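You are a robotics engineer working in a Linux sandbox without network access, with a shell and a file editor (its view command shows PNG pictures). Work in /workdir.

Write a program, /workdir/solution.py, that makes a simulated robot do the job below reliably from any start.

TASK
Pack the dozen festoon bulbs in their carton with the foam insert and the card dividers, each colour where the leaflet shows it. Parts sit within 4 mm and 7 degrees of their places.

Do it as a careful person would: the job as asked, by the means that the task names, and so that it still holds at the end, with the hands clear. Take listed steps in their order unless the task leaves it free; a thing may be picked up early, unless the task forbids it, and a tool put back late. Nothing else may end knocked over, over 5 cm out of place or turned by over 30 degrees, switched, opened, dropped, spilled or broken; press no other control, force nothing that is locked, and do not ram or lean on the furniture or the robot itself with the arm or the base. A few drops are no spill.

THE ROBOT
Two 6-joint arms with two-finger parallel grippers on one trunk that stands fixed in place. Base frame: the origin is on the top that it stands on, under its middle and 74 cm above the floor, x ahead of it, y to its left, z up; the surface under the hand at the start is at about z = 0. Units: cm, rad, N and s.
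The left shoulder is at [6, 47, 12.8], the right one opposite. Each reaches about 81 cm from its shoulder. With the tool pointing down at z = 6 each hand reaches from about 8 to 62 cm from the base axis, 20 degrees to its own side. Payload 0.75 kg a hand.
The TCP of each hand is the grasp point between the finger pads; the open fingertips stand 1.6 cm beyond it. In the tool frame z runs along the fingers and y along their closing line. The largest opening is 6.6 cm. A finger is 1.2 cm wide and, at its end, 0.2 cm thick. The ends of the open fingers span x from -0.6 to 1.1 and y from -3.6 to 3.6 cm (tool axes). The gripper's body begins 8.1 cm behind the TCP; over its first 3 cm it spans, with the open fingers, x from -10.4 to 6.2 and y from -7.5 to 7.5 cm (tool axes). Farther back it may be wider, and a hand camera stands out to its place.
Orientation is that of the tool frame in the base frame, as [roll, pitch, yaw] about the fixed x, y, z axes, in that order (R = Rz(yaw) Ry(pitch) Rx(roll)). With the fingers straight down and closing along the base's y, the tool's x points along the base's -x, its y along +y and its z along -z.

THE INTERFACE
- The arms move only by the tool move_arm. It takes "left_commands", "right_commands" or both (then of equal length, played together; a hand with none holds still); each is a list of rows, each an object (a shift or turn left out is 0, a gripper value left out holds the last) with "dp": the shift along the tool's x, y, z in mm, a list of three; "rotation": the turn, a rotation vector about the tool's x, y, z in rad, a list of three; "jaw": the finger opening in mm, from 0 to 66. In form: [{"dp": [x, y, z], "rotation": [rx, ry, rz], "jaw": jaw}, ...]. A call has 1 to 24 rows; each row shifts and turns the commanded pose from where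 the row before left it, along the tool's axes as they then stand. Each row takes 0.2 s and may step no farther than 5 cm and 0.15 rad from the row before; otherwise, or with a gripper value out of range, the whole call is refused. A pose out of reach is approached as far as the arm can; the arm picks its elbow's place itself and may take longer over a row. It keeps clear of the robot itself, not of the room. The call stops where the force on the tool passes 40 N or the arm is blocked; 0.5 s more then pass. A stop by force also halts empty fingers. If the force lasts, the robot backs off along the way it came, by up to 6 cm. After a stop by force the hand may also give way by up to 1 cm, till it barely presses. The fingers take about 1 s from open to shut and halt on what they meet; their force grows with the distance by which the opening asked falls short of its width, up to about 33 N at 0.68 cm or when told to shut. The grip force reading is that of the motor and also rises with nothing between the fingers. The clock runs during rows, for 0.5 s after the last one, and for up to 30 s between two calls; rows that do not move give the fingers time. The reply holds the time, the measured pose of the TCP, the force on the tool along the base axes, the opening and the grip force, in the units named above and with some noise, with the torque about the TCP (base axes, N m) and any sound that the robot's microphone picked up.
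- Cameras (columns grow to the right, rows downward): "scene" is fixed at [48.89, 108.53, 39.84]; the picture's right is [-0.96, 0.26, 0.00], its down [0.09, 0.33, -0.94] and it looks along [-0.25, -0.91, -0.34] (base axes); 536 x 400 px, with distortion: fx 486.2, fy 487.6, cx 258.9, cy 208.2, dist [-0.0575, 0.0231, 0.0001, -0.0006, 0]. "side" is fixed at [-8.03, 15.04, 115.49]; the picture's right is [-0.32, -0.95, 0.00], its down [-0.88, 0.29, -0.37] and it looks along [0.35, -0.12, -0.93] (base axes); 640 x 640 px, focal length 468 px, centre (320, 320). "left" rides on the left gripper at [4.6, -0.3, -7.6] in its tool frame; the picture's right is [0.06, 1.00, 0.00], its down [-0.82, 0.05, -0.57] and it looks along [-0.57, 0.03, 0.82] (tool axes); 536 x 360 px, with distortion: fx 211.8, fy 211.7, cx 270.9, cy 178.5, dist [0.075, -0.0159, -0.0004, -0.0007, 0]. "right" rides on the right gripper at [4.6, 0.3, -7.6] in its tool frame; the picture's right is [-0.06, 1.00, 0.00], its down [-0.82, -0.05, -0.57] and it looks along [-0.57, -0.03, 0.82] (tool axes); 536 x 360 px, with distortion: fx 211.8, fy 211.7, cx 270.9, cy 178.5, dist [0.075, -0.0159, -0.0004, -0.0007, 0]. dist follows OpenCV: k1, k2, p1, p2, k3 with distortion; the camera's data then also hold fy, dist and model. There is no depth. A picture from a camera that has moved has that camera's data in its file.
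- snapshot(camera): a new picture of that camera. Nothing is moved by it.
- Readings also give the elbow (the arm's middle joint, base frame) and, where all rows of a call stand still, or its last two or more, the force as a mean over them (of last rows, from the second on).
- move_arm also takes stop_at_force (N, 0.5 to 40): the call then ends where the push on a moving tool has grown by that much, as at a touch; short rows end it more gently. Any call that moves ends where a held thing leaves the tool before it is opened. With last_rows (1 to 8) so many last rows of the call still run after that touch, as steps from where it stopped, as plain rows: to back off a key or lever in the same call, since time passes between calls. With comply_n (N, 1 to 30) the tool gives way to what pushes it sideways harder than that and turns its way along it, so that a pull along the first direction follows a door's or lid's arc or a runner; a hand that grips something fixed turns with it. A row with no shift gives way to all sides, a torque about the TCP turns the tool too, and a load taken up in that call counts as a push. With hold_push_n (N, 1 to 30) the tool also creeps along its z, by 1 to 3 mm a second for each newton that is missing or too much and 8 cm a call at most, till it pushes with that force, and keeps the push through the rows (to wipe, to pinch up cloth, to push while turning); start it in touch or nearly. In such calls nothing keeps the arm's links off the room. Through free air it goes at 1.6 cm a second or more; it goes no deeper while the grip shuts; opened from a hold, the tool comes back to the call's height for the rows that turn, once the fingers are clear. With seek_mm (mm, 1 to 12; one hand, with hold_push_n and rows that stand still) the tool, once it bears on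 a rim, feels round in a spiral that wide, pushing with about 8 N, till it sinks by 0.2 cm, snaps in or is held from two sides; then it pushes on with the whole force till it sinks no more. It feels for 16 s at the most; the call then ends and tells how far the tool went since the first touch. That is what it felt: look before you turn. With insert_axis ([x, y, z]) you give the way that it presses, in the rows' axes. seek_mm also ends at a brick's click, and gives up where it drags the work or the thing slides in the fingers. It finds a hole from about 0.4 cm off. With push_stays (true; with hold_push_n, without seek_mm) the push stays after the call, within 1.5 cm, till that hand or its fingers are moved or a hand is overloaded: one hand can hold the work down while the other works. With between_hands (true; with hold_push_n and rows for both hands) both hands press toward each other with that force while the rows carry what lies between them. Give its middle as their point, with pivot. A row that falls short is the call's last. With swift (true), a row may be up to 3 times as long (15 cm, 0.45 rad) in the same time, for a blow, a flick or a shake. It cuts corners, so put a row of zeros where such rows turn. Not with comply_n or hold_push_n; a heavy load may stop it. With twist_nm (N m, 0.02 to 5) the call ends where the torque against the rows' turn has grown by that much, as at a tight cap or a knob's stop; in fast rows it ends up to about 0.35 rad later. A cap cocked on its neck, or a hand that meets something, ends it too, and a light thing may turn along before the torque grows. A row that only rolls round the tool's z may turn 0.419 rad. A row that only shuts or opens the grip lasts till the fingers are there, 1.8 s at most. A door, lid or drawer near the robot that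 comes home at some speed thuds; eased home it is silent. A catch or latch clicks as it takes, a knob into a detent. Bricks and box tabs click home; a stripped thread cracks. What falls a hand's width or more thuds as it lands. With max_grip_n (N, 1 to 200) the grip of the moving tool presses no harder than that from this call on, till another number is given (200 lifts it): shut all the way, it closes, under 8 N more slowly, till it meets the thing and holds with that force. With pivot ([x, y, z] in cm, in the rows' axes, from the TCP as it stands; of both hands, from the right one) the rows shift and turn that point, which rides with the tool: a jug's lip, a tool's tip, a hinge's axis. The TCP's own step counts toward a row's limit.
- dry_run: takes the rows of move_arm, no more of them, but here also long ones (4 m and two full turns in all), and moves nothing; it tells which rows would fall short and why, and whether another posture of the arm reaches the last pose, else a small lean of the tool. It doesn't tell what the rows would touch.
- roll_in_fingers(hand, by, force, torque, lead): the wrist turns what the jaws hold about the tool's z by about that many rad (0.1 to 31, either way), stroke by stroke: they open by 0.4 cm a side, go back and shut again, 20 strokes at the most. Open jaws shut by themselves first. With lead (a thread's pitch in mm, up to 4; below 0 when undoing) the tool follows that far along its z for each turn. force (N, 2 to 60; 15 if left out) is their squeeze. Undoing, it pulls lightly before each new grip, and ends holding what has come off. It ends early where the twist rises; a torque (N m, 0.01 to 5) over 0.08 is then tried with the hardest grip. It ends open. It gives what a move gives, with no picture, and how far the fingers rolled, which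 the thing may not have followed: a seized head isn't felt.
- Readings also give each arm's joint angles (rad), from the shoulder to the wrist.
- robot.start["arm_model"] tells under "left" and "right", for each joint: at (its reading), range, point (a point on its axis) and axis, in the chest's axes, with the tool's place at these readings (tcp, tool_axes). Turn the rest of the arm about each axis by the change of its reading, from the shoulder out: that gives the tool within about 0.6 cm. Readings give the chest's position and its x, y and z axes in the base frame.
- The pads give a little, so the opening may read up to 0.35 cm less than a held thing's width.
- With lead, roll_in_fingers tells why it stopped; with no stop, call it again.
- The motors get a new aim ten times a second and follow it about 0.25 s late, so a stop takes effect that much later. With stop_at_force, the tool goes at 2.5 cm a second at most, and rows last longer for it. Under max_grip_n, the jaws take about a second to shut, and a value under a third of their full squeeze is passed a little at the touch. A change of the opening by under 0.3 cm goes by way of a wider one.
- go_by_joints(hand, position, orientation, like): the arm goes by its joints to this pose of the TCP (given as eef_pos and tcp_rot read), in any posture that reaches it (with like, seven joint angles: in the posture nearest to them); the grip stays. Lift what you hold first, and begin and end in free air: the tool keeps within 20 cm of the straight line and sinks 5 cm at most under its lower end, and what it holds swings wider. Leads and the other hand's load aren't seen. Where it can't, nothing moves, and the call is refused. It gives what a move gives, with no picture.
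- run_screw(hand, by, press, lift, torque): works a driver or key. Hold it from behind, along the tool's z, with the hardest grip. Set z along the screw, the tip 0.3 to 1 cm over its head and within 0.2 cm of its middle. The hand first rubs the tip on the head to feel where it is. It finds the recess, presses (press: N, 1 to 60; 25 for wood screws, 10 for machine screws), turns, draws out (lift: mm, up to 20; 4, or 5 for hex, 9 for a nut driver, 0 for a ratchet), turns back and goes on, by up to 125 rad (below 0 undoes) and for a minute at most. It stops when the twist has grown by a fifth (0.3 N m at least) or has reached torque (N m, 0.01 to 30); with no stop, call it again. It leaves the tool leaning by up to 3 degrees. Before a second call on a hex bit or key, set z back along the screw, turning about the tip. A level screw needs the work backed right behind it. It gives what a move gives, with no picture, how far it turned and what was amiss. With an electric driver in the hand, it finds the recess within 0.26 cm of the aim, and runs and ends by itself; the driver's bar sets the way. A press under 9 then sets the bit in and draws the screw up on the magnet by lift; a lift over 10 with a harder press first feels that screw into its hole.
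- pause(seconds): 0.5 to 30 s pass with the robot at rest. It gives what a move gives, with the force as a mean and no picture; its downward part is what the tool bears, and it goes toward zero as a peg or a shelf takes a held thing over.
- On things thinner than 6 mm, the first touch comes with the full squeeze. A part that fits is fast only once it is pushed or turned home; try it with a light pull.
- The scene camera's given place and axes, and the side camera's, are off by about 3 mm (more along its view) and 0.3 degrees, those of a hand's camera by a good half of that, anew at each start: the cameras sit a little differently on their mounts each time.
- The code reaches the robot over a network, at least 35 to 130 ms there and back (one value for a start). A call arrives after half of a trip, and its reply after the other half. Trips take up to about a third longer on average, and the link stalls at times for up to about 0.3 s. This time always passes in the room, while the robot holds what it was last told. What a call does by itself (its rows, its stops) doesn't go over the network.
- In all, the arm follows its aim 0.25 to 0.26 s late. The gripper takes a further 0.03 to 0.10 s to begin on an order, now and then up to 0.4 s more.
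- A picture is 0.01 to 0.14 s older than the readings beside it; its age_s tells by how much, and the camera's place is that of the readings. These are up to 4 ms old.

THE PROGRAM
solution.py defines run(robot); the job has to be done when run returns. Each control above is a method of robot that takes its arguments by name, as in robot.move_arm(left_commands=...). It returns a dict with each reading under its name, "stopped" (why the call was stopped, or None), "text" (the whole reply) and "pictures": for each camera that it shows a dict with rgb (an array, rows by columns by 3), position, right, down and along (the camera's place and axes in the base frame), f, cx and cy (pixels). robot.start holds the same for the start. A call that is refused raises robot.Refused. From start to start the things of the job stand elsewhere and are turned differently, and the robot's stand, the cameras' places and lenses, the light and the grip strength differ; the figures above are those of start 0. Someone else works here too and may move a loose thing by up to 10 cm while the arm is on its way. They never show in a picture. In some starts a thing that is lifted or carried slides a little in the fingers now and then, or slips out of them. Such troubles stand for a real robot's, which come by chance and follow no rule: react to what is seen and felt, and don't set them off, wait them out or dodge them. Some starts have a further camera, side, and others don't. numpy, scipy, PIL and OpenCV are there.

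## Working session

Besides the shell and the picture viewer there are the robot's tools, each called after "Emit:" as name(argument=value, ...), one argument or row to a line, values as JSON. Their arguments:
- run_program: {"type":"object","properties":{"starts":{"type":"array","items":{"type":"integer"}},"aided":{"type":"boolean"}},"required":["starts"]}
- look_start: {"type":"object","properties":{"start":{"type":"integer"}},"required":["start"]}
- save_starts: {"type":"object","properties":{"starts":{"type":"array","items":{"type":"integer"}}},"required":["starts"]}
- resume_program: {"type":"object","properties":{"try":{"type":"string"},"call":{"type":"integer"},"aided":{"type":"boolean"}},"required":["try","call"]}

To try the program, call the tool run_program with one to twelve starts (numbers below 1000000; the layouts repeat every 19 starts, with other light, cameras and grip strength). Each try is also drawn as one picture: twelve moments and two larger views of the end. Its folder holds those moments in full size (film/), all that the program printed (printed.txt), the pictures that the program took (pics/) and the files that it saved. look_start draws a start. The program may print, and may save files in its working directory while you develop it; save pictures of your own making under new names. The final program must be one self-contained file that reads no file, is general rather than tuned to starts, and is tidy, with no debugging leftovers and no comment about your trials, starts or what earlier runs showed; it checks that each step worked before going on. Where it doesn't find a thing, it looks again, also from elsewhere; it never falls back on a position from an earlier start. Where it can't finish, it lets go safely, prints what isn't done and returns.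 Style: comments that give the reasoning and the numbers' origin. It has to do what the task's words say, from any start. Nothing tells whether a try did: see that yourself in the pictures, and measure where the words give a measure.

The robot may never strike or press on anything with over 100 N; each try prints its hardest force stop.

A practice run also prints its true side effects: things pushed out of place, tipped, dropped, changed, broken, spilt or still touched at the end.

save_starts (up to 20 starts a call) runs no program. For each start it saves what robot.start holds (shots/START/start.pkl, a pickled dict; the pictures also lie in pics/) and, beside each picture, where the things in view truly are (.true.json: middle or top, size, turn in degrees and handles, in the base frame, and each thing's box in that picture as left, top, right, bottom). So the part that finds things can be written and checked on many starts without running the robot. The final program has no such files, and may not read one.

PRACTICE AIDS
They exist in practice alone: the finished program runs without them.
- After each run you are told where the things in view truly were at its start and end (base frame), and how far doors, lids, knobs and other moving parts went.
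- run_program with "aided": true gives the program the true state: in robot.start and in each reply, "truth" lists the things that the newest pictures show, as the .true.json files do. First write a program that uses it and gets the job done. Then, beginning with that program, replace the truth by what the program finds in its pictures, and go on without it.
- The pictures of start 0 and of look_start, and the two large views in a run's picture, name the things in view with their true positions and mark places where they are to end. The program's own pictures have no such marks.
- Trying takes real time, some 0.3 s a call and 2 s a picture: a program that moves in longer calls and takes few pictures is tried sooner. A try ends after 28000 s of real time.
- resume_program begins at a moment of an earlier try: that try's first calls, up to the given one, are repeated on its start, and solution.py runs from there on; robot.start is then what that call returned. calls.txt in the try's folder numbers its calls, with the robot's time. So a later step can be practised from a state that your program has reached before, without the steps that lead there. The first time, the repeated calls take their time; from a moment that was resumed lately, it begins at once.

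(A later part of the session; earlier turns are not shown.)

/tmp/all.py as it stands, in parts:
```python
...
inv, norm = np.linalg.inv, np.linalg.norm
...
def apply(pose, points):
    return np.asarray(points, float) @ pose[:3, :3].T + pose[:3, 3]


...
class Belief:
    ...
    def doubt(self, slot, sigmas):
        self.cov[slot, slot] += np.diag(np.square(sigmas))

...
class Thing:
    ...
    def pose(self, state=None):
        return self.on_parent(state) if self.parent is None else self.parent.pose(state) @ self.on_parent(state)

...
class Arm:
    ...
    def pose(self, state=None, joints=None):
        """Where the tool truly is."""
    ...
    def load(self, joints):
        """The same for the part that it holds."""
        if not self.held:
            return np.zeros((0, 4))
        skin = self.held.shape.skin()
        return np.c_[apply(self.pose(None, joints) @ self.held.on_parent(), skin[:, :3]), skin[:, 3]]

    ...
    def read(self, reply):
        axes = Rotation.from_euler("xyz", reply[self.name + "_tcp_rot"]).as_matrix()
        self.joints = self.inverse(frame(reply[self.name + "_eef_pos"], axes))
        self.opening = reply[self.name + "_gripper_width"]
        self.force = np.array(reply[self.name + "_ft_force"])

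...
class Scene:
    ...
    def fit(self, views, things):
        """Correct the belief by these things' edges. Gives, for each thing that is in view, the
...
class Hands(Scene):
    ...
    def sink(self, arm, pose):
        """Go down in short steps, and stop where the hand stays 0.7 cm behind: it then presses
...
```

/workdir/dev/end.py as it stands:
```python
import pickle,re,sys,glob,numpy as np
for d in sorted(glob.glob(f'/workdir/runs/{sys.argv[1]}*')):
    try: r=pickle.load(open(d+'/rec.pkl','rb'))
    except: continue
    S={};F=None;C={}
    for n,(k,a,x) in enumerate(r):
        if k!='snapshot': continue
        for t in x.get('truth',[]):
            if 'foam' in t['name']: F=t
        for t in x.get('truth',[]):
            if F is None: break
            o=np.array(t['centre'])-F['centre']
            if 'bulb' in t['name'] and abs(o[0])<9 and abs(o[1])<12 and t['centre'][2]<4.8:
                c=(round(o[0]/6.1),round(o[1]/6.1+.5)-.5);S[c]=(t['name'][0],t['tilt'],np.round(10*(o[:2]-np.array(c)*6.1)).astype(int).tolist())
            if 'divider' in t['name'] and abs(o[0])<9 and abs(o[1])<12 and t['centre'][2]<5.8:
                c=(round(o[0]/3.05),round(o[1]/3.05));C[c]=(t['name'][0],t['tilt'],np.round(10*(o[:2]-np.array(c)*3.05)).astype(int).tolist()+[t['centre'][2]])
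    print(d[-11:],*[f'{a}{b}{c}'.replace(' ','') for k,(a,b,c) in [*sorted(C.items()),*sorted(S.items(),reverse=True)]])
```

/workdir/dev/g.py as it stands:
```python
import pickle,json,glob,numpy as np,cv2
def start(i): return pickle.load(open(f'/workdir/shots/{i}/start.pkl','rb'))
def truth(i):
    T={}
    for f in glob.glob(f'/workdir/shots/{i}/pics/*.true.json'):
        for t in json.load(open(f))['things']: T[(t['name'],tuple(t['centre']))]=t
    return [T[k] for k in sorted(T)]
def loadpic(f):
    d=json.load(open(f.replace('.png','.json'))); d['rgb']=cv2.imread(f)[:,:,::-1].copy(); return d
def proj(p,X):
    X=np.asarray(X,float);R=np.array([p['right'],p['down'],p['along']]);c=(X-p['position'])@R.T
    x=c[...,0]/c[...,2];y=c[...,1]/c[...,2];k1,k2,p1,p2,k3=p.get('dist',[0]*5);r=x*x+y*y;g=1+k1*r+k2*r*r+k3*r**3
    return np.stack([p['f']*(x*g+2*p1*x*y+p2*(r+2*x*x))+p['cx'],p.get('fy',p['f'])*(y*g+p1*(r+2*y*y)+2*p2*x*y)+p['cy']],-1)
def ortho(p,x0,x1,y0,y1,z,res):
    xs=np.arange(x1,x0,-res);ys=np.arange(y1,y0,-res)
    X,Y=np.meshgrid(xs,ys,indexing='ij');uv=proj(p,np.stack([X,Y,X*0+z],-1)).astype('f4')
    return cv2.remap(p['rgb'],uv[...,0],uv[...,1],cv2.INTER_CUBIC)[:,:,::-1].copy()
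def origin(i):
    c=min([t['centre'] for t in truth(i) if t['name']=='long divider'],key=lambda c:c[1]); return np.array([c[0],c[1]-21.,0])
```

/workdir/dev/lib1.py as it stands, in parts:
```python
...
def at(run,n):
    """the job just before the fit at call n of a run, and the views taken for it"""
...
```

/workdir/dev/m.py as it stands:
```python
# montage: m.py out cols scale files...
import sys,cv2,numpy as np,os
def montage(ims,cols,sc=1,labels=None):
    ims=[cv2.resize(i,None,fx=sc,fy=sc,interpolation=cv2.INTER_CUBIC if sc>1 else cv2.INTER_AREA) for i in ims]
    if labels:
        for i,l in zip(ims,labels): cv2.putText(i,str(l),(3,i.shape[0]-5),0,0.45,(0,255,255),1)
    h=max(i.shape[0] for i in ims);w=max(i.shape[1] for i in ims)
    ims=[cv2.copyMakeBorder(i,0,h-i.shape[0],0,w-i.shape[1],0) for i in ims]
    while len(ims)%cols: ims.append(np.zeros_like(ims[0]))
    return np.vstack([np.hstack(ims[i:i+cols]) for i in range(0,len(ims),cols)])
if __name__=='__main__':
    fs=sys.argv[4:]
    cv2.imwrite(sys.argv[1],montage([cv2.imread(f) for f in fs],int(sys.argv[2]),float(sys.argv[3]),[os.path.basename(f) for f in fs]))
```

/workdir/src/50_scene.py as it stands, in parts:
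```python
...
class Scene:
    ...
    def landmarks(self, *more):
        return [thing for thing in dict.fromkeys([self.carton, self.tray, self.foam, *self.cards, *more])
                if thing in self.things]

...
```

```bash
cd /workdir; cp -r src dev/src_023; python3 dev/end.py 023; cat > dev/foam.py <<'E'
import pickle,re,sys,glob,numpy as np
for d in sorted(glob.glob(f'/workdir/runs/{sys.argv[1]}*')):
    r=pickle.load(open(d+'/rec.pkl','rb'));s=pickle.load(open(d+'/start.pkl','rb'));L=open(d+'/log.txt').read()
    c=min((t['centre'] for t in s['truth'] if 'long' in t['name']),key=lambda c:c[1]);c=np.array([c[0],c[1]-18,1.7]);last=None;out=''
    modes={int(m[1]):m[2] for m in re.finditer(r'^(\d+) > (\w+)',L,re.M)}
    for n,(k,a,x) in enumerate(r,1):
        for t in x.get('truth',[]):
            if 'foam' in t['name']:
                o=np.round(10*(t['centre']-c)).astype(int)
                if abs(o[1])<20 and o[2]<9 and (last is None or (o!=last).any()): last=o;out+=f" {n}{modes[max(m for m in modes if m<n)][0]}:{o[0]},{o[1]}"+(f',{o[2]}' if o[2] else '')
    print(d[-2:],out[-150:],'|',re.search(r'SEAT foam insert (\S+ \S+)',L)[1],'| carton',re.search(r'END carton \[(\S+ \S+)',L)[1])
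E
python3 dev/foam.py 023
```

```text
023_start77 l3[0,1,4.6] s0[1,2,5.1] s2[1,2,5.1] s0[1,2,5.1] l2[1,3,4.6] r0[-1,1] y0[0,1] g0[-1,0] b0[0,1] r0[-1,0] y0[0,1] y0[-1,2] r0[0,0] b0[0,0] g0[1,-1]
023_start79 l0[-1,0,4.6] s0[-1,0,5.1] s0[0,0,5.1] s0[0,0,5.1] l0[0,0,4.6] r0[0,1] y0[0,0] g0[-1,-2] b0[-1,1] r0[1,0] y0[-1,0] y0[-1,2] r0[1,1] b0[0,-2] g0[-1,-1]
023_start80 l0[0,1,4.6] s0[0,1,5.1] s2[0,1,5.1] s0[0,1,5.1] l0[1,1,4.6] r0[-1,1] y0[1,1] b0[0,1] g0[0,0] b0[0,1] r0[0,0] y0[0,0] y0[0,0] r0[0,1] g0[1,-2]
023_start82 l0[0,0,4.6] s0[1,0,5.1] s1[0,0,5.1] s1[0,0,5.1] l0[1,0,4.6] r0[-1,1] y0[1,2] g0[0,0] b0[1,2] r0[0,0] y0[1,1] y0[-1,0] r0[0,0] b0[2,0] g0[1,0]
023_start83 l2[0,1,4.6] s0[1,1,5.1] s0[0,1,5.1] s0[0,1,5.1] l1[1,1,4.6] r0[-1,1] y0[-1,1] g0[-1,0] b0[1,0] g0[0,1] b0[0,0] r0[0,0] y0[-1,0] y0[-1,0] r0[-1,0]
023_start84 l0[0,1,4.6] s1[1,0,5.1] s2[0,0,5.1] s2[0,1,5.1] l0[1,1,4.6] r0[0,0] y0[1,1] g0[1,-1] b0[0,0] r0[0,-1] y0[0,-1] y0[0,0] r0[0,-1] b0[0,-2] g3[1,-1]
023_start85 l1[0,0,4.6] s0[1,0,5.1] s2[1,0,5.1] s0[0,0,5.1] l1[1,0,4.6] r0[0,-1] y0[-1,-1] g0[-1,0] g0[1,1] b0[-1,0] r0[0,0] y0[-1,-1] y3[0,0] r0[0,1] b0[1,0]
023_start86 l0[0,1,4.6] s0[0,0,5.1] s0[0,0,5.1] s0[0,0,5.1] l0[0,0,4.6] r0[0,-1] y0[-1,-1] g0[-1,0] g0[0,1] b0[0,2] r0[-1,0] y0[-1,-2] y0[0,-1] r0[0,0] b0[0,-2]
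023_start87 l0[0,-1,4.6] s0[0,-1,5.1] s1[0,0,5.1] s2[0,0,5.1] l0[0,-1,4.6] r0[1,1] y0[1,0] g0[-2,-1] b0[-1,0] g0[-1,1] b0[-1,0] r0[-1,-1] y0[-1,0] y0[0,0] r0[0,1]
023_start91 l1[0,-1,4.6] s0[0,-1,5.1] s1[1,-1,5.1] s0[1,-1,5.1] l0[1,-1,4.6] r0[1,-1] y0[0,-2] g0[-1,0] b0[-1,-2] b0[-1,0] r0[1,0] y0[-1,-1] y0[2,0] r0[1,0] g0[-2,-1]
023_start93 l0[0,0,4.6] s0[0,0,5.1] s1[0,0,5.1] s1[0,0,5.1] l0[0,0,4.6] r0[-1,0] y0[0,0] g0[0,0] b0[-1,0] r0[0,2] y0[0,0] y0[0,1] r0[-1,-1] b0[-1,0] g0[1,-1]
023_start94 l2[2,0,4.6] s0[1,0,5.1] s0[1,1,5.1] s1[1,1,5.1] l1[1,1,4.6] r0[0,2] y0[-1,2] g0[-1,0] b0[0,1] r0[-1,0] y0[0,0] y0[-1,-1] r0[1,0] b0[0,2] g0[0,0]
77 56h:-1,-1,4 57s:-1,-1 177s:-1,-1,-1 181l:-1,-1 215s:-1,-1,-1 221l:-1,-1 262l:0,-1 305l:-1,-2 371l:-2,-2 440l:-2,-2,-1 441r:-2,-2 567l:-2,-1 604l:-2,-2 | 0.04 -0.06 | carton 0.08 0.01
79 :-1,0,4 60s:-1,0,1 61l:-1,0 102s:0,0 181s:0,0,-1 183s:0,0 184s:1,0,-1 187s:1,0 230s:1,0,-1 235l:1,0 267h:2,0 271s:2,0,-1 272s:2,0 314s:2,0,-1 316s:2,0 | -0.04 0.01 | carton 0.13 -0.02
80 7s:1,1 168s:1,1,-1 169s:1,1 170s:1,1,-1 175l:1,1 194r:2,1 255s:2,1,-1 257s:2,1 296s:2,1,-1 299s:2,1 301s:2,1,-1 302l:2,1 356l:1,0 591l:0,-2 702l:-1,-2 | 0.01 -0.01 | carton -0.04 -0.17
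82 1,-1 214l:0,-1 251s:-1,-1,-1 252s:0,-1,-1 255l:0,-1 280h:1,-1 290s:1,-1,-1 294s:1,-1 295s:0,-1,-1 299l:0,-1 341l:1,-2 517s:1,-2,-1 518s:1,-2 713l:0,-2 | 0.04 -0.07 | carton 0.11 -0.08
83 :2,1,-1 219s:2,1 222s:2,1,-1 224s:2,1 261s:2,1,-1 264s:2,1 266s:2,1,-1 270l:2,1 305s:2,1,-1 311s:2,1 361s:2,0 362s:1,0 428l:1,-1 677l:-1,-1 741l:-1,-2 | 0.01 0.09 | carton -0.05 -0.16
84 ,-1 220s:1,-2 262s:1,-2,-1 263s:1,-2 303s:1,-2,-1 306s:1,-2 309s:1,-2,-1 312l:1,-2 350s:1,-2,-1 352s:1,-2 353s:1,-2,-1 359l:1,-2 520l:-1,-2 688l:-2,-2 | 0.13 -0.03 | carton -0.16 -0.07
85 ,-1 186l:-1,-2 204t:-1,-2,-1 206r:-1,-2 226s:-1,-2,-1 227s:-1,-2 229s:-1,-2,-1 233l:-1,-2 274s:-1,-2,-1 278l:-1,-2 316s:-1,-2,-1 319s:-1,-2 364s:-2,-2 | 0.10 -0.00 | carton 0. -0.18
86 1 181s:-2,0 182s:-2,0,-1 188l:-2,0 205t:-2,0,-1 207r:-2,0 225s:-2,0,-1 231s:-2,0 275s:-2,0,-1 276s:-2,0 465l:-1,-1 533l:-2,-1 614l:-2,-2,-1 615r:-2,-2 | 0.10 -0.15 | carton 0.01 -0.2
87 :0,1 100s:-1,1 141s:-1,1,-1 144l:-1,1 178s:-1,1,-1 181s:-1,1 182s:-1,1,-1 183s:-1,1 223s:-1,1,-1 228l:-1,1 263s:-1,1,-1 266s:-1,1 412s:-1,0 484l:-1,-1 | -0.04 -0.04 | carton -0. -0.19
91  273l:1,0 289t:1,0,-1 291r:1,0 306s:1,0,-1 307s:1,0 310s:1,-1 350s:1,-1,-1 351s:1,-1 353s:1,-1,-1 356s:1,0,-1 359l:1,0 396s:1,0,-1 397l:1,-1 466l:0,-1 | -0.03 0.02 | carton 0.14 -0.12
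93  231s:-2,-1,-1 232s:-1,0,-1 235l:-1,0 268s:-1,0,-1 269s:-1,0 271s:-1,0,-1 273s:-1,0 313s:-1,0,-1 319l:-1,0 363s:-2,-2 603s:-1,-1 605s:-2,-1 724l:-2,-2 | -0.00 -0.06 | carton -0.04 -0.08
94 :2,0,-1 231l:2,0 269s:2,0,-1 270s:2,0 272s:2,0,-1 273s:2,0 309s:2,0,-1 310s:2,0 312s:2,0,-1 315s:2,0 409l:2,-1 442s:1,-1 540l:1,-2 601s:1,-1 642l:0,-2 | 0.02 0.08 | carton 0.07 -0.14
```

```bash
cd /workdir; cat > dev/push.py <<'E'
import pickle,re,sys,glob,numpy as np
from scipy.spatial.transform import Rotation as R
rows=[]
for d in sorted(glob.glob(f'/workdir/runs/{sys.argv[1]}*')):
    r=pickle.load(open(d+'/rec.pkl','rb'));L=open(d+'/log.txt').read();last=None;P=None
    modes={int(m[1]):m[2] for m in re.finditer(r'^(\d+) > (\w+)',L,re.M)};n0=int(re.search(r'(\d+) > pack_bulb',L)[1])
    for n,(k,a,x) in enumerate(r,1):
        if k!='move_arm': continue
        p=np.array(x['right_eef_pos']);A=R.from_euler('xyz',x['right_tcp_rot']).as_matrix()
        for t in x.get('truth',[]):
            if 'foam' in t['name']:
                c=np.array(t['centre'])
                if last is not None and n>n0 and abs(c-last)[:2].max()>.05:
                    o=(p+A[:,2]-c)/6.1;rows.append((round(o[0]),round(o[1]+.5)-.5,modes[max(m for m in modes if m<n)][:4],d[-2:],n,np.round(10*(c-last)[:2]).astype(int).tolist(),np.round(10*(p-P)).astype(int).tolist(),np.round(A[:2,1],1).tolist()))
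                last=c
        P=p
for r in sorted(rows): print(*r) if len(sys.argv)>2 else 0
import collections;S=collections.defaultdict(lambda:np.zeros(3,int))
for r in rows: S[r[:3]]+=np.r_[1,r[5]]
print(*[f'{k}:{v}' for k,v in sorted(S.items())],sep='\n')
E
python3 dev/push.py 023;  python3 dev/push.py 023 v | grep let_ | head -24
```

```text
(-1, -1.5, 'let_'):[ 1  0 -1]
(-1, -0.5, 'let_'):[ 1 -1  0]
(-1, 0.5, 'let_'):[ 4 -3 -2]
(-1, 1.5, 'let_'):[ 3 -2  0]
(0, -1.5, 'let_'):[ 4 -2 -2]
(0, -1.5, 'sink'):[1 1 1]
(0, 0.5, 'let_'):[ 2 -1 -1]
(0, 1.5, 'let_'):[ 1  0 -1]
(1, -1.5, 'let_'):[ 2 -1 -1]
(1, -0.5, 'let_'):[ 3 -2 -1]
(1, -0.5, 'sink'):[ 2 -1 -1]
(1, 0.5, 'let_'):[ 1  0 -1]
(1, 1.5, 'let_'):[ 5 -2 -5]
(1, 1.5, 'sink'):[ 2 -2 -2]
-1 -1.5 let_ 83 741 [0, -1] [0, -1, -2] [0.7, 0.7]
-1 -0.5 let_ 80 702 [-1, 0] [-1, 0, -2] [-0.7, -0.7]
-1 0.5 let_ 77 604 [0, -1] [-1, -1, -4] [-0.7, -0.7]
-1 0.5 let_ 82 713 [-1, 0] [-1, 0, -4] [-0.7, -0.7]
-1 0.5 let_ 83 677 [-2, 0] [-1, 0, -1] [-0.7, -0.7]
-1 0.5 let_ 93 724 [0, -1] [2, -1, -2] [-0.6, -0.8]
-1 1.5 let_ 77 567 [0, 1] [1, 0, -1] [-0.7, 0.7]
-1 1.5 let_ 84 688 [-1, 0] [0, 0, -2] [-0.7, -0.7]
-1 1.5 let_ 94 642 [-1, -1] [0, -1, 2] [-0.8, -0.6]
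0 -1.5 let_ 80 591 [-1, -2] [0, 0, 0] [0.7, 0.7]
0 -1.5 let_ 86 614 [0, -1] [0, -1, -2] [0.7, 0.7]
0 -1.5 let_ 93 606 [-1, 0] [0, 0, 0] [0.7, 0.7]
0 -1.5 let_ 94 603 [0, 1] [-1, -1, -3] [0.8, 0.6]
0 0.5 let_ 86 533 [-1, 0] [0, 0, -1] [-0.7, 0.7]
0 0.5 let_ 94 540 [0, -1] [-1, 0, -3] [-0.6, 0.8]
0 1.5 let_ 87 484 [0, -1] [0, 0, 4] [-0.7, 0.7]
1 -1.5 let_ 84 520 [-2, 0] [-1, 1, -2] [0.7, 0.7]
1 -1.5 let_ 86 465 [1, -1] [0, -1, -1] [0.7, 0.7]
1 -0.5 let_ 77 371 [-1, 0] [0, -1, -2] [-0.7, 0.7]
1 -0.5 let_ 83 428 [0, -1] [0, 0, -2] [-0.7, 0.7]
1 -0.5 let_ 91 466 [-1, 0] [0, -1, -1] [-0.7, 0.7]
1 0.5 let_ 94 409 [0, -1] [0, 0, -3] [-0.6, 0.8]
1 1.5 let_ 77 305 [-1, -1] [-1, -1, -4] [-0.7, 0.7]
1 1.5 let_ 80 356 [-1, -1] [-1, -1, -3] [-0.7, 0.7]
```

View /workdir/runs/023_start86/film.png

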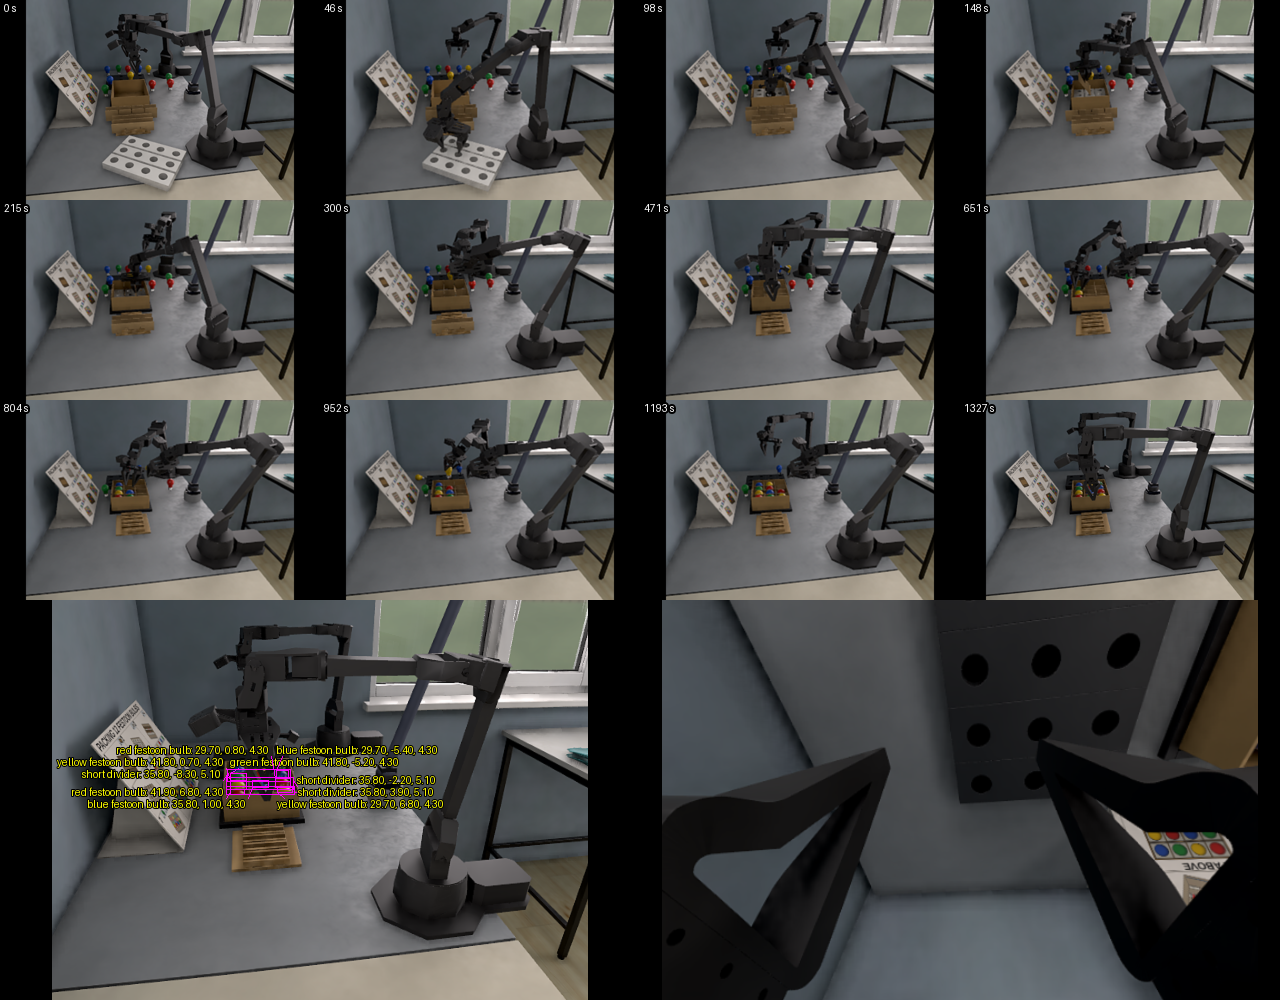

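```bash
cd /workdir; cat > /tmp/t.py <<'E'
exec(open('/workdir/dev/lib1.py').read())
import re
for d in sorted(glob.glob('/workdir/runs/023*')):
    run=d.split('/')[-1];L=open(d+'/log.txt').read();r=pickle.load(open(d+'/rec.pkl','rb'));s=pickle.load(open(d+'/start.pkl','rb'))
    c=min((t['centre'] for t in s['truth'] if 'long' in t['name']),key=lambda c:c[1]);c=np.array([c[0],c[1]-18,0])
    ns=[int(x) for x in re.findall(r'^(\d+) SEAT \w+ bulb',L,re.M)];out=''
    for part in (ns[:3],ns[-3:]):
        E=[];T=[]
        for n in part:
            J,V=at(run,n)
            for t in [J.foam]+J.cards: J.belief.doubt(t.slot,[.2,.2,0,0,0,.003])
            J.belief.doubt(J.carton.slot,[.2,.2,0,0,0,.003])
            J.fit(V,J.landmarks());rel=lambda t,z:apply(inv(J.carton.pose())@t.pose(),z*Z)
            E.append([np.mean([rel(k,5.4)[0] for k in J.cards[:2]]),np.mean([rel(k,4.4)[1] for k in J.cards[2:]]),*rel(J.foam,2.5)[:2],*(inv(J.tray.pose())@J.carton.pose()@[0,-25,0,1])[:2]+[0,25]])
            tr=r[n-1][2]['truth']+r[n-2][2]['truth'];g=lambda nm:np.mean(list({tuple(t['centre']) for t in tr if nm in t['name']}),0)-c
            T.append([g('long')[0],g('short')[1]])
        out+=f' | true {np.round(10*np.mean(T,0),1)} cards {np.round(10*np.mean(E,0)[:2],1)} foam {np.round(10*np.mean(E,0)[2:4],1)} ca-tray {np.round(10*np.mean(E,0)[4:],1)}'
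    print(run[-2:],' '.join(out.split()))
E
OMP_NUM_THREADS=1 python3 /tmp/t.py
```

```text
77 | true [-0.8 0.1] cards [-0.3 0.9] foam [-0.7 -0.7] ca-tray [ 0.6 -1.1] | true [-0.8 0. ] cards [ 0.7 -0.1] foam [-0.9 -1.2] ca-tray [-0.4 -0.5]
79 | true [1.5 0. ] cards [ 1. -0.2] foam [1.2 0.4] ca-tray [ 1.4 -0.6] | true [1.5 0. ] cards [ 0.5 -0.1] foam [1. 0.4] ca-tray [ 1. -0.5]
80 | true [1. 1.7] cards [-0.3 1. ] foam [0.9 0.2] ca-tray [0.9 0.8] | true [-0.8 -0.6] cards [-0.3 0.1] foam [ 0.6 -0.2] ca-tray [ 0.2 -1.6]
82 | true [-0.5 -1.3] cards [-1.7 -1.3] foam [ 0.5 -0.6] ca-tray [ 0.5 -1.1] | true [ 0.3 -2. ] cards [-0.5 -1.2] foam [ 0.4 -0.8] ca-tray [ 1.2 -0.7]
83 | true [0.5 0.4] cards [0.4 0.1] foam [ 0.6 -0.5] ca-tray [0.2 0.5] | true [-0.7 -0.8] cards [-0.5 -0.2] foam [ 0.1 -0.9] ca-tray [ 1. -0.5]
84 | true [ 2.5 -2. ] cards [ 2.3 -0.9] foam [ 0.4 -1. ] ca-tray [ 1.9 -0.8] | true [-1.5 -2.1] cards [-0.2 -1. ] foam [-0.1 -1.2] ca-tray [-0.5 -1. ]
85 | true [-2.5 -1.3] cards [-1. -0.4] foam [-0.7 -1.2] ca-tray [-0.1 -1.2] | true [-2.2 -2. ] cards [-1.2 -1. ] foam [-1. -1.4] ca-tray [-0.6 -1.6]
86 | true [-2.5 0.7] cards [-0.9 0.3] foam [-1.2 -0.7] ca-tray [-0.1 0.7] | true [-2.5 -2. ] cards [-1.9 -0.6] foam [-1.4 -0.8] ca-tray [-0.6 -1.3]
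87 | true [-0.8 0.3] cards [ 0.1 -0.5] foam [-0.1 0.3] ca-tray [ 0.2 -0. ] | true [-1.2 -1.6] cards [-0.3 -1.2] foam [-0.2 -0.1] ca-tray [-0.4 -1.3]
91 | true [-0.3 -1.8] cards [-1.6 -0.5] foam [-0.2 0.3] ca-tray [ 1.1 -0.2] | true [ 0.2 -2. ] cards [-0.6 -0.8] foam [-1.9 0.2] ca-tray [ 0.8 -1.2]
93 | true [-1.5 -1. ] cards [-0.9 -0.6] foam [-0.3 -0.2] ca-tray [ 0.8 -1. ] | true [-2.3 -2.2] cards [-0.8 -0.9] foam [-1. -0.1] ca-tray [-0.4 -0.9]
94 | true [ 1.5 -0.3] cards [0.8 0.4] foam [ 0.8 -0.3] ca-tray [ 1.3 -0.2] | true [ 1. -1.3] cards [ 1.4 -0.9] foam [ 0.5 -0.7] ca-tray [ 2.1 -0.9]
```

```bash
cd /workdir; cat > dev/bias.py <<'E'
import pickle,re,sys,glob,numpy as np
A=[];np.set_printoptions(precision=2,suppress=True)
for d in sorted(glob.glob(f'/workdir/runs/{sys.argv[1]}*')):
    r=pickle.load(open(d+'/rec.pkl','rb'));L=open(d+'/log.txt').read()
    for m in re.finditer(r'> hold right 2.8 0.08.*\n(?:.* mv .*\n)*(\d+) steer (\d+) miss \[(.*?)\] max (\S+).*\n\d+ > sink.*\n((?:.* mv .*\n)+)(?:.*\n){1,8}?(\d+) > let_go',L):
        n=int(m[1]);dp=[np.array(x.split(),float) for x in re.findall(r'dp \[(.*?)\]',m[5])];e=n+len(dp)
        def off(n):
            T=r[n-1][2]['truth'];f=[t for t in T if 'foam' in t['name']];b=[t for t in T if 'bulb' in t['name'] and t['centre'][2]>5]
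            if not f or not b: return [np.nan]*3
            o=(np.array(b[0]['centre'])-f[0]['centre'])[:2];return [*(o-6.1*np.array([round(o[0]/6.1),round(o[1]/6.1+.5)-.5])),b[0]['tilt']]
        A.append(np.r_[off(n),off(n+1),off(e),off(int(m[6])),np.array(m[3].split(),float),dp[0],dp[-1],int(m[2]),float(m[4]),0])
A=np.array(A);print(len(A))
for k,nm in enumerate(['true at hold','after step 1','after sink','before opening','steer miss','dp step 1','dp last','n, max']): print(nm,np.nanmean(A[:,3*k:3*k+3],0),np.nanstd(A[:,3*k:3*k+3],0))
E
python3 dev/bias.py 023; python3 dev/bias.py 020
```

```text
144
true at hold [ 0.01 -0.02  1.14] [0.12 0.11 0.99]
after step 1 [ 0.02 -0.01  1.14] [0.13 0.12 1.05]
after sink [ 0.02 -0.01  1.23] [0.11 0.1  0.92]
before opening [ 0.01 -0.01  1.23] [0.11 0.1  0.92]
steer miss [ 0.  0. -0.] [0.04 0.04 0.1 ]
dp step 1 [-0.01 -0.02 -0.03] [0.07 0.07 0.14]
dp last [-0.   -0.02 -0.04] [0.07 0.07 0.14]
n, max [2.83 0.1  0.  ] [1.78 0.06 0.  ]
130
true at hold [0.01 0.   1.23] [0.1  0.1  0.96]
after step 1 [0.03 0.04 1.1 ] [0.12 0.13 1.05]
after sink [0.03 0.02 1.08] [0.12 0.11 1.06]
before opening [0.03 0.01 1.06] [0.12 0.11 1.03]
steer miss [-0.   -0.01 -0.03] [0.05 0.07 0.18]
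dp step 1 [-0.02 -0.04 -0.09] [0.06 0.07 0.17]
dp last [-0.03 -0.04 -0.09] [0.08 0.08 0.17]
n, max [3.1  0.13 0.  ] [1.83 0.15 0.  ]
```

```bash
cd /workdir; cat > dev/jumps.py <<'E'
# things that change place while not held
import pickle,sys,glob,re,numpy as np
for d in sorted(glob.glob(f'/workdir/runs/{sys.argv[1]}*')):
    r=pickle.load(open(d+'/rec.pkl','rb'));s=pickle.load(open(d+'/start.pkl','rb'));L=open(d+'/log.txt').read()
    modes={int(m[1]):m[2] for m in re.finditer(r'^(\d+) > (\w+)',L,re.M)};K=[(t['name'],np.array(t['centre'])) for t in s['truth']];a0=s;out=[]
    for n,(c,k,a) in enumerate(r,1):
        if 'right_eef_pos' in a: a0=a
        for t in a.get('truth',[]):
            p=np.array(t['centre'])
            if not any(nm==t['name'] and np.linalg.norm(q-p)<.5 for nm,q in K):
                near=min([np.linalg.norm(q-p) for nm,q in K if nm==t['name']]+[99]);K.append((t['name'],p))
                if min(np.linalg.norm(p-a0[h+'_eef_pos']) for h in('left','right'))>9 or a0['right_gripper_width']>5 and a0['left_gripper_width']>5:
                    if near<11: out.append(f"{n}{modes[max(m for m in modes if m<n)][:4]} {t['name'][0]}{t['centre']}t{t['tilt']} d{near:.1f}".replace(', ',','))
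    print(d[-3:],'TR',[m[1]+m[2][:9] for m in re.finditer(r'(\d+) TROUBLE in pack_\w+ the( .*)',L)],*out[:8],sep=' ')
E
python3 dev/jumps.py 023
```

```text
t77 TR []
t79 TR []
t80 TR ['425 blue bul', '670 blue bul']
t82 TR ['145 long div', '378 yellow b', '436 blue bul', '504 green bu']
t83 TR []
t84 TR [] 654sink s[35.8,-7.3,5.1]t0 d0.5
t85 TR ['613 yellow b'] 611trav y[23.7,-48.4,1.9]t79 d9.9
t86 TR ['573 yellow b'] 571trav y[55.2,-39.3,1.9]t79 d9.8 572trav y[55.3,-40.8,1.9]t79 d1.5
t87 TR ['374 green bu'] 484let_ l[27.9,2.8,4.6]t0 d0.5 484let_ s[31.0,2.8,5.1]t2 d0.5
t91 TR [] 6trav r[14.6,-36.3,1.9]t79 d3.7 21trav y[19.8,-49.4,1.9]t79 d4.6 21trav g[30.0,-53.6,1.9]t79 d5.6 23rise f[31.8,40.1,5.4]t1 d4.1
t93 TR [] 13trav y[18.6,-38.9,1.9]t79 d5.3 13trav b[16.2,-26.6,1.9]t79 d5.9
t94 TR ['656 red bulb'] 570let_ s[36.1,3.9,5.1]t0 d0.5
```

```bash
cd /workdir; for p in 80:425 80:670 82:436 87:374 94:656 85:613 86:573; do s=${p%:*}; n=${p#*:}; echo "== $p"; awk -v n=$n '$1>=n-6 && $1<=n+10' runs/023_start$s/log.txt | grep "FIT ri \|> take \|TROUBLE in take " | sed 's/FIT ri.* \([a-z][a-z][0-9]*\) | right[^|]*/\1/' | cut -c1-100 | head -6; done; cat > dev/pic.py <<'E'
import sys,glob,pickle
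def pic(run,n):
    d=glob.glob(f'/workdir/runs/{run}')[0];rec=pickle.load(open(d+'/rec.pkl','rb'));fs=sorted((f for f in glob.glob(d+'/pics/*.png') if '/000_' not in f),key=lambda f:int(f.split('/')[-1].split('_')[0]))
    return dict(zip([k+1 for k,r in enumerate(rec) if r[0]=='snapshot'],fs))[n]
print(*[pic(sys.argv[1]+'_start'+a.split(':')[0],int(a.split(':')[1])) for a in sys.argv[2:]])
E
python3 dev/m.py /tmp/a.png 3 1 $(python3 dev/pic.py 023 80:425 80:670 82:436 87:374 94:656 85:613)
```

```text
== 80:425
423 > take right blue bulb 5.5 3.0 t=1247
425 bl39| blue 11.89 -22.79 5.65 / -73.3 31.8 -24.0 d[-0. -0. 0.] 0.0
425 TROUBLE in take the blue bulb is not where it was
427 sh72
428 > take right blue bulb 5.5 3.0 t=1270
430 bl95| blue 21.56 -28.37 5.30 / 0.0 0.0 0.0 d[0.18 0.08 -0.35] 0.0
== 80:670
667 > take right blue bulb 5.5 3.0 t=2005
670 bl32| blue 11.95 -22.85 5.73 / -0.0 -0.0 0.0 d[0. 0. -0.] 0.0
670 TROUBLE in take the blue bulb is not where it was
672 lo89
673 > take right blue bulb 5.5 3.0 t=2032
675 bl90| blue 11.73 -22.77 5.69 / -0.0 0.0 -0.0 d[-0. -0.07 0.04] 0.0
== 82:436
434 > take right blue bulb 5.5 3.0 t=1289
436 bl30| blue 11.94 -37.15 5.65 / -67.4 45.0 -30.9 d[0. 0. -0.] 0.0
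436 TROUBLE in take the blue bulb is not where it was
438 tr78
439 > take right blue bulb 5.5 3.0 t=1318
441 bl88| blue -3.07 -16.36 5.62 / 0.0 0.0 0.0 d[0.07 0.06 -0.03] 0.0
== 87:374
368 > take right green bulb 5.5 3.0 t=1054
370 gr86| green 21.53 -25.77 5.23 / 0.0 0.0 -0.0 d[0.22 0.11 -0.42] 0.0
374 gr0| green 21.53 -25.77 5.23 / 0.0 0.0 -0.0 d[0. -0. -0.] 0.0
374 TROUBLE in take the green bulb is not where it was
380 FIT ri | right 20.44 -26.03 16.16 / 179.4 21.3 -152.3 d[-0. 0. -0.] 0.0
382 sh66
== 94:656
652 re90| red b -13.33 -0.78 5.58 / -0.0 0.0 -0.0 d[0.04 0.09 -0.07] 0.0
656 re0| red b -13.33 -0.78 5.58 / -0.0 0.0 -0.0 d[-0. 0. -0.] 0.0
656 TROUBLE in take the red bulb is not where it was
662 sh77
664 tr100
666 tr100
== 85:613
608 > take right yellow bulb 5.5 3.0 t=1623
610 ye86| yello -2.61 -46.53 5.37 / 0.0 0.0 0.0 d[0.26 0.01 -0.26] 0.0
613 ye0| yello -2.60 -46.52 5.37 / 0.0 0.0 0.0 d[0.01 0. -0.01] 0.0
613 TROUBLE in take the yellow bulb is not where it was
620 tr100
622 sh75
== 86:573
568 > take right yellow bulb 5.5 3.0 t=1669
570 ye88| yello 26.30 -30.79 5.33 / 0.0 0.0 -0.0 d[0.21 0.05 -0.27] 0.0
573 ye0| yello 26.30 -30.79 5.33 / 0.0 0.0 0.0 d[-0. -0. 0.] 0.0
573 TROUBLE in take the yellow bulb is not where it was
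579 FIT ri | right 25.09 -31.14 15.80 / 179.5 20.0 -165.7 d[-0. -0. 0.] 0.0
582 fo38
```

View /tmp/a.png

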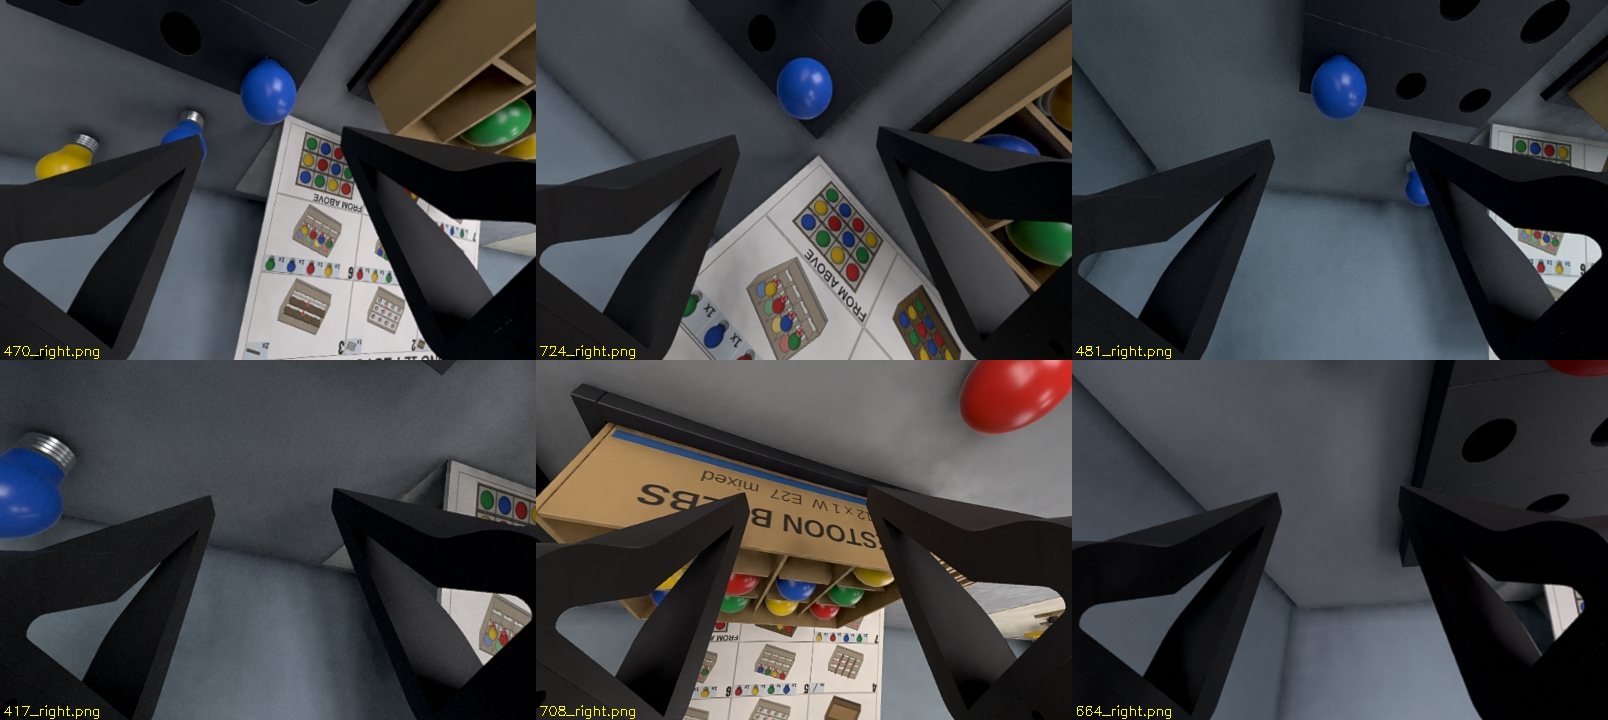

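```bash
cd /workdir; python3 - <<'E'
import pickle
for s,a,b,c in((85,609,614,'yellow'),(86,569,574,'yellow'),(94,651,668,'red')):
    r=pickle.load(open(f'/workdir/runs/023_start{s}/rec.pkl','rb'))
    for n in range(a,b):
        k,_,x=r[n-1]
        if k=='move_arm': print(s,n,x['clock'],x['right_eef_pos'],[(t['centre'],t['tilt']) for t in x.get('truth',[]) if c in t['name'] and t['centre'][2]!=4.3],[l for l in x['text'].split('\n') if 'sound' in l or 'heard' in l])
E
```

```text
85 609 892.8 [30.02, -48.33, 15.73] [([33.4, -48.5, 3.9], 0)] []
85 611 895.6 [32.08, -48.32, 9.68] [([23.7, -48.4, 1.9], 79)] []
85 612 896.9 [32.04, -48.31, 9.58] [([23.7, -48.4, 1.9], 79)] []
86 569 862.1 [58.8, -33.18, 16.19] [([62.2, -32.7, 3.9], 0), ([20.0, -47.3, 3.9], 0)] []
86 571 864.7 [60.89, -32.87, 9.99] [([55.2, -39.3, 1.9], 79), ([20.0, -47.3, 3.9], 0)] []
86 572 866.1 [60.9, -32.87, 9.74] [([55.3, -40.8, 1.9], 79), ([20.0, -47.3, 3.9], 0)] []
94 651 1020.3 [19.02, -4.47, 15.86] [([22.6, -2.8, 3.9], 0)] []
94 653 1023.5 [21.05, -3.6, 10.05] [([15.3, 7.9, 1.9], 79)] []
94 654 1024.3 [21.26, -3.62, 10.05] [([15.3, 7.9, 1.9], 79)] []
94 655 1025.7 [21.26, -3.61, 10.01] [([15.3, 7.9, 1.9], 79)] []
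94 657 1027.8 [21.26, -3.61, 9.99] [([15.3, 7.9, 1.9], 79)] []
94 658 1030.0 [21.27, -3.57, 13.84] [([15.3, 7.9, 1.9], 79)] []
94 659 1030.8 [21.27, -3.54, 15.41] [([15.3, 7.9, 1.9], 79)] []
94 660 1032.2 [21.12, -3.51, 15.5] [([15.3, 7.9, 1.9], 79)] []
94 661 1037.3 [21.15, -3.43, 15.75] [([15.3, 7.9, 1.9], 79)] []
94 663 1046.1 [52.01, -32.71, 21.98] [([15.3, 7.9, 1.9], 79)] []
94 665 1052.3 [19.77, -32.92, 21.93] [([15.3, 7.9, 1.9], 79)] []
94 667 1059.8 [12.03, -20.32, 22.09] [([15.3, 7.9, 1.9], 79)] []
```

```bash
cd /workdir; sed -n '1,62p' src/20_edges.py; grep -n "^def edge_candidates" -A48 src/20_edges.py; cat src/25_globes.py
```

```text
# ---------------------------------------------------------------------------
# Edge models and how they are laid on a picture
# ---------------------------------------------------------------------------

# How an edge looks from its inner side: coloured glass, brown card, brighter than what
# lies beyond it (foam, paper, the tray round its holes), darker (the fingers), or either (metal).
COLOURS = ("red", "yellow", "green", "blue")
CARD, BRIGHT, DARK, METAL = 4, 5, 6, 7


class Shape:
    """Points along a thing's edges, and the boxes and balls with which it hides others."""

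    def __init__(self):
        # A row: point, normals of the two faces that meet there, look, length it stands for.
        self.edges = np.zeros((0, 11))
        self.boxes, self.balls = [], []
        self.feet = []  # the points that go in first
        self.thickness = 0  # between the pads

    def seen_from(self, eye):
        """A round thing's edges depend on where it is seen from."""
        return self

    def as_cover(self):
        cover = Shape()
        cover.boxes, cover.balls = self.boxes, self.balls
        return cover

    def add(self, points, face, other, look, length):
        rows = np.zeros((len(points), 11))
        rows[:, :3], rows[:, 3:6], rows[:, 6:9] = points, face, other
        rows[:, 9], rows[:, 10] = look, length
        self.edges = np.vstack([self.edges, rows])

    def line(self, a, b, face, other, look):
        a, b = np.array(a, float), np.array(b, float)
        count = int(norm(b - a) / 0.2) + 1
        steps = (np.arange(count)[:, None] + 0.5) / count
        self.add(a + steps * (b - a), face, other, look, norm(b - a) / count)

    def rectangle(self, low, high, z, look, hole=False):
        for axis in (0, 1):
            for side, sign in ((low, -1), (high, 1)):
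                a, b = np.array([*low[:2], z], float), np.array([*high[:2], z], float)
                a[axis] = b[axis] = side[axis]
                self.line(a, b, Z, np.eye(3)[axis] * (-sign if hole else sign), look)

    def hole(self, centre, radius):
        turn = np.arange(40) * np.pi / 20
        out = np.c_[np.cos(turn), np.sin(turn), 0 * turn]
        self.add(centre + radius * out, Z, -out, BRIGHT, np.pi / 20 * radius)

    def box(self, low, high):
        # Shrunk a little, so that a box does not hide its own near edges.
        self.boxes.append((np.array(low) + 0.03, np.array(high) - 0.03))

    def skin(self):
        """Centres and radii of balls that stand for it while it is carried."""
        points = np.r_[self.edges[::6, :3], self.feet]
196:def edge_candidates(view, pixels, normals, look, outline, reach):
197-    """Steps in colour across each expected edge: their offsets, and how well each suits its look."""
198-    offsets = np.arange(-reach - 2, reach + 3)
199-    line = pixels[:, None] + offsets[:, None] * normals[:, None]
200-    across = normals[:, None, ::-1] * [1, -1]
201-    rgb, gx, gy = (sum(sample(image, line + k * across) for k in (-1.5, 0, 1.5)) / 3
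202-                   for image in (view.rgb, *view.slopes))
203-    nx, ny = normals[:, 0, None, None], normals[:, 1, None, None]
204-    slope = gx * nx + gy * ny
205-    size, askew = norm(slope, axis=2), norm(gx * ny - gy * nx, axis=2)[:, 2:-2]
206-    before, step, after = size[:, 1:-3], size[:, 2:-2], size[:, 3:-1]
207-    peak = (step > before) & (step >= after) & view.inside(line[:, 2:-2], 2)
208-    peak &= view.shows(line[:, 2:-2]) | (look == DARK)[:, None]
209-    where = offsets[2:-2] + 0.5 * (after - before) / np.maximum(2 * step - before - after, 1e-6) * peak
210-    inner, outer, falls = rgb[:, :-4], rgb[:, 4:], slope[:, 2:-2].sum(2) < 0
211-    contrast = step / (rgb[:, 2:-2].mean(2) + 25)
212-    card_in, card_out = cardness(inner), cardness(outer)
213-    # Card against card shows mainly by its cut edge, which mostly catches more light than the sides.
214-    on_card = card_in * np.maximum(outline[:, None] * (1 - card_out), card_out * np.where(falls, 0.7, 0.4))
215-    # A near globe's rim mirrors the grey room, so its colour is also looked for farther inside.
216-    glass, deeper = ((glassness(colours) * (look[:, None, None] == range(4))).sum(2)
217-                     for colours in (rgb, sample(view.rgb, line[:, :-4] - 3 * normals[:, None])))
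218-    on_glass = (np.maximum(glass[:, :-4], 0.6 * deeper) - glass[:, 4:]).clip(0)
219-    on_grey = (1 - 0.7 * card_in) * np.where((look == METAL)[:, None], 0.6, falls == (look == BRIGHT)[:, None])
220-    suits = np.where((look == CARD)[:, None], on_card * ramp(contrast, 0.012, 0.05),
221-                     np.where((look < CARD)[:, None], on_glass, on_grey) * ramp(contrast, 0.02, 0.12))
222-    suits = suits * peak * ramp(askew / (step + 1e-6), 0.7, 0.3)
223-    best = np.argsort(-suits, axis=1)[:, :2 + reach // 8]
224-    return np.take_along_axis(where, best, 1), np.take_along_axis(suits, best, 1)
225-
226-
227-def settle(slopes, where, suits, starts, widths):
228-    """Expectation-maximisation of edge offsets = slopes @ z, with z ~ N(0, 1) beforehand.
229-
230-    Many starts are followed at once while the width within which a step counts as the edge
231-    shrinks; the worse half is dropped at each width. Gives the best z, its information matrix
232-    and how well each edge point was met.
233-    """
234-    z, size = starts, slopes.shape[1]
235-    outer = (slopes[:, :, None] * slopes[:, None, :]).reshape(len(slopes), -1)
236-    for width in widths:
237-        for _ in range(3):
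238-            miss = where - (z @ slopes.T)[:, :, None]
239-            weight = suits * np.exp(-0.5 * (miss / width) ** 2)
240-            met = weight.max(2)
241-            weight /= weight.sum(2, keepdims=True) + 0.15  # 0.15: the edge may be hidden
242-            # Neighbouring points err alike, so each counts for a half.
243-            weight *= 0.5 / width ** 2
244-            info = (weight.sum(2) @ outer).reshape(-1, size, size) + np.eye(size)


def find_globes(view):
    """Round patches of the bulbs' colours: the colour, the ray to the middle and the angle to the rim."""
    glass, rng, found = glassness(view.rgb), np.random.default_rng(0), []
    turn = np.arange(60) * 2.4  # a sunflower's seeds sample a disc evenly
    disc = np.sqrt(np.arange(60) / 70)[:, None] * np.c_[np.cos(turn), np.sin(turn)]
    for colour in range(len(COLOURS)):
        # Blur carries a hue out over a dark ground: the rim is where the colour has half its strength.
        strength = np.ptp(view.rgb, axis=2) * (glass[..., colour] > 0.5)
        mask = np.uint8(strength > 0.45 * cv2.dilate(strength, np.ones((5, 5))))
        mask = cv2.morphologyEx(mask, cv2.MORPH_OPEN, np.ones((3, 3), np.uint8))
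        outlines = cv2.findContours(mask, cv2.RETR_EXTERNAL, cv2.CHAIN_APPROX_NONE)[0]
        cv2.drawContours(mask, outlines, -1, 1, cv2.FILLED)  # over the white glints
        for outline in outlines:
            rays = view.rays(outline[:, 0])[view.shows(outline[:, 0])]
            while len(rays) > 25:
                # The rays that graze a ball form a cone, which any three of them define.
                a, b, c = rays[rng.integers(len(rays), size=(3, 400))]
                axes = unit(np.cross(b - a, c - a))
                axes *= np.sign((axes * a).sum(1))[:, None]
                angles = np.arccos((axes * a).sum(1).clip(0.7, 0.9995))
                off = np.arccos((axes @ rays.T).clip(-1, 1)) - angles[:, None]
                on_rim = abs(off) < 0.003 + 0.006 * angles[:, None]
                first = unit(np.cross(axes, a))
                across = np.stack([first, np.cross(axes, first)], 1)
                inside = view.project(axes[:, None] + np.tan(angles)[:, None, None] * (disc @ across))
                filled = sample(mask, inside).mean(1)
                best = np.argmax(on_rim.sum(1) * filled * (filled > 0.55))
                around = across[best] @ rays[on_rim[best]].T
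                if filled[best] <= 0.55 or len(set(np.arctan2(*around) // (np.pi / 12))) < 11:  # of 24 sectors
                    break
                axis = np.linalg.lstsq(rays[on_rim[best]], np.ones(on_rim[best].sum()), rcond=None)[0]
                found.append((colour, unit(axis), np.arccos(min(1 / norm(axis), 0.9999)) + 0.0015))  # to the pixels' rim
                rays = rays[off[best] > 0.012]
    return found
```

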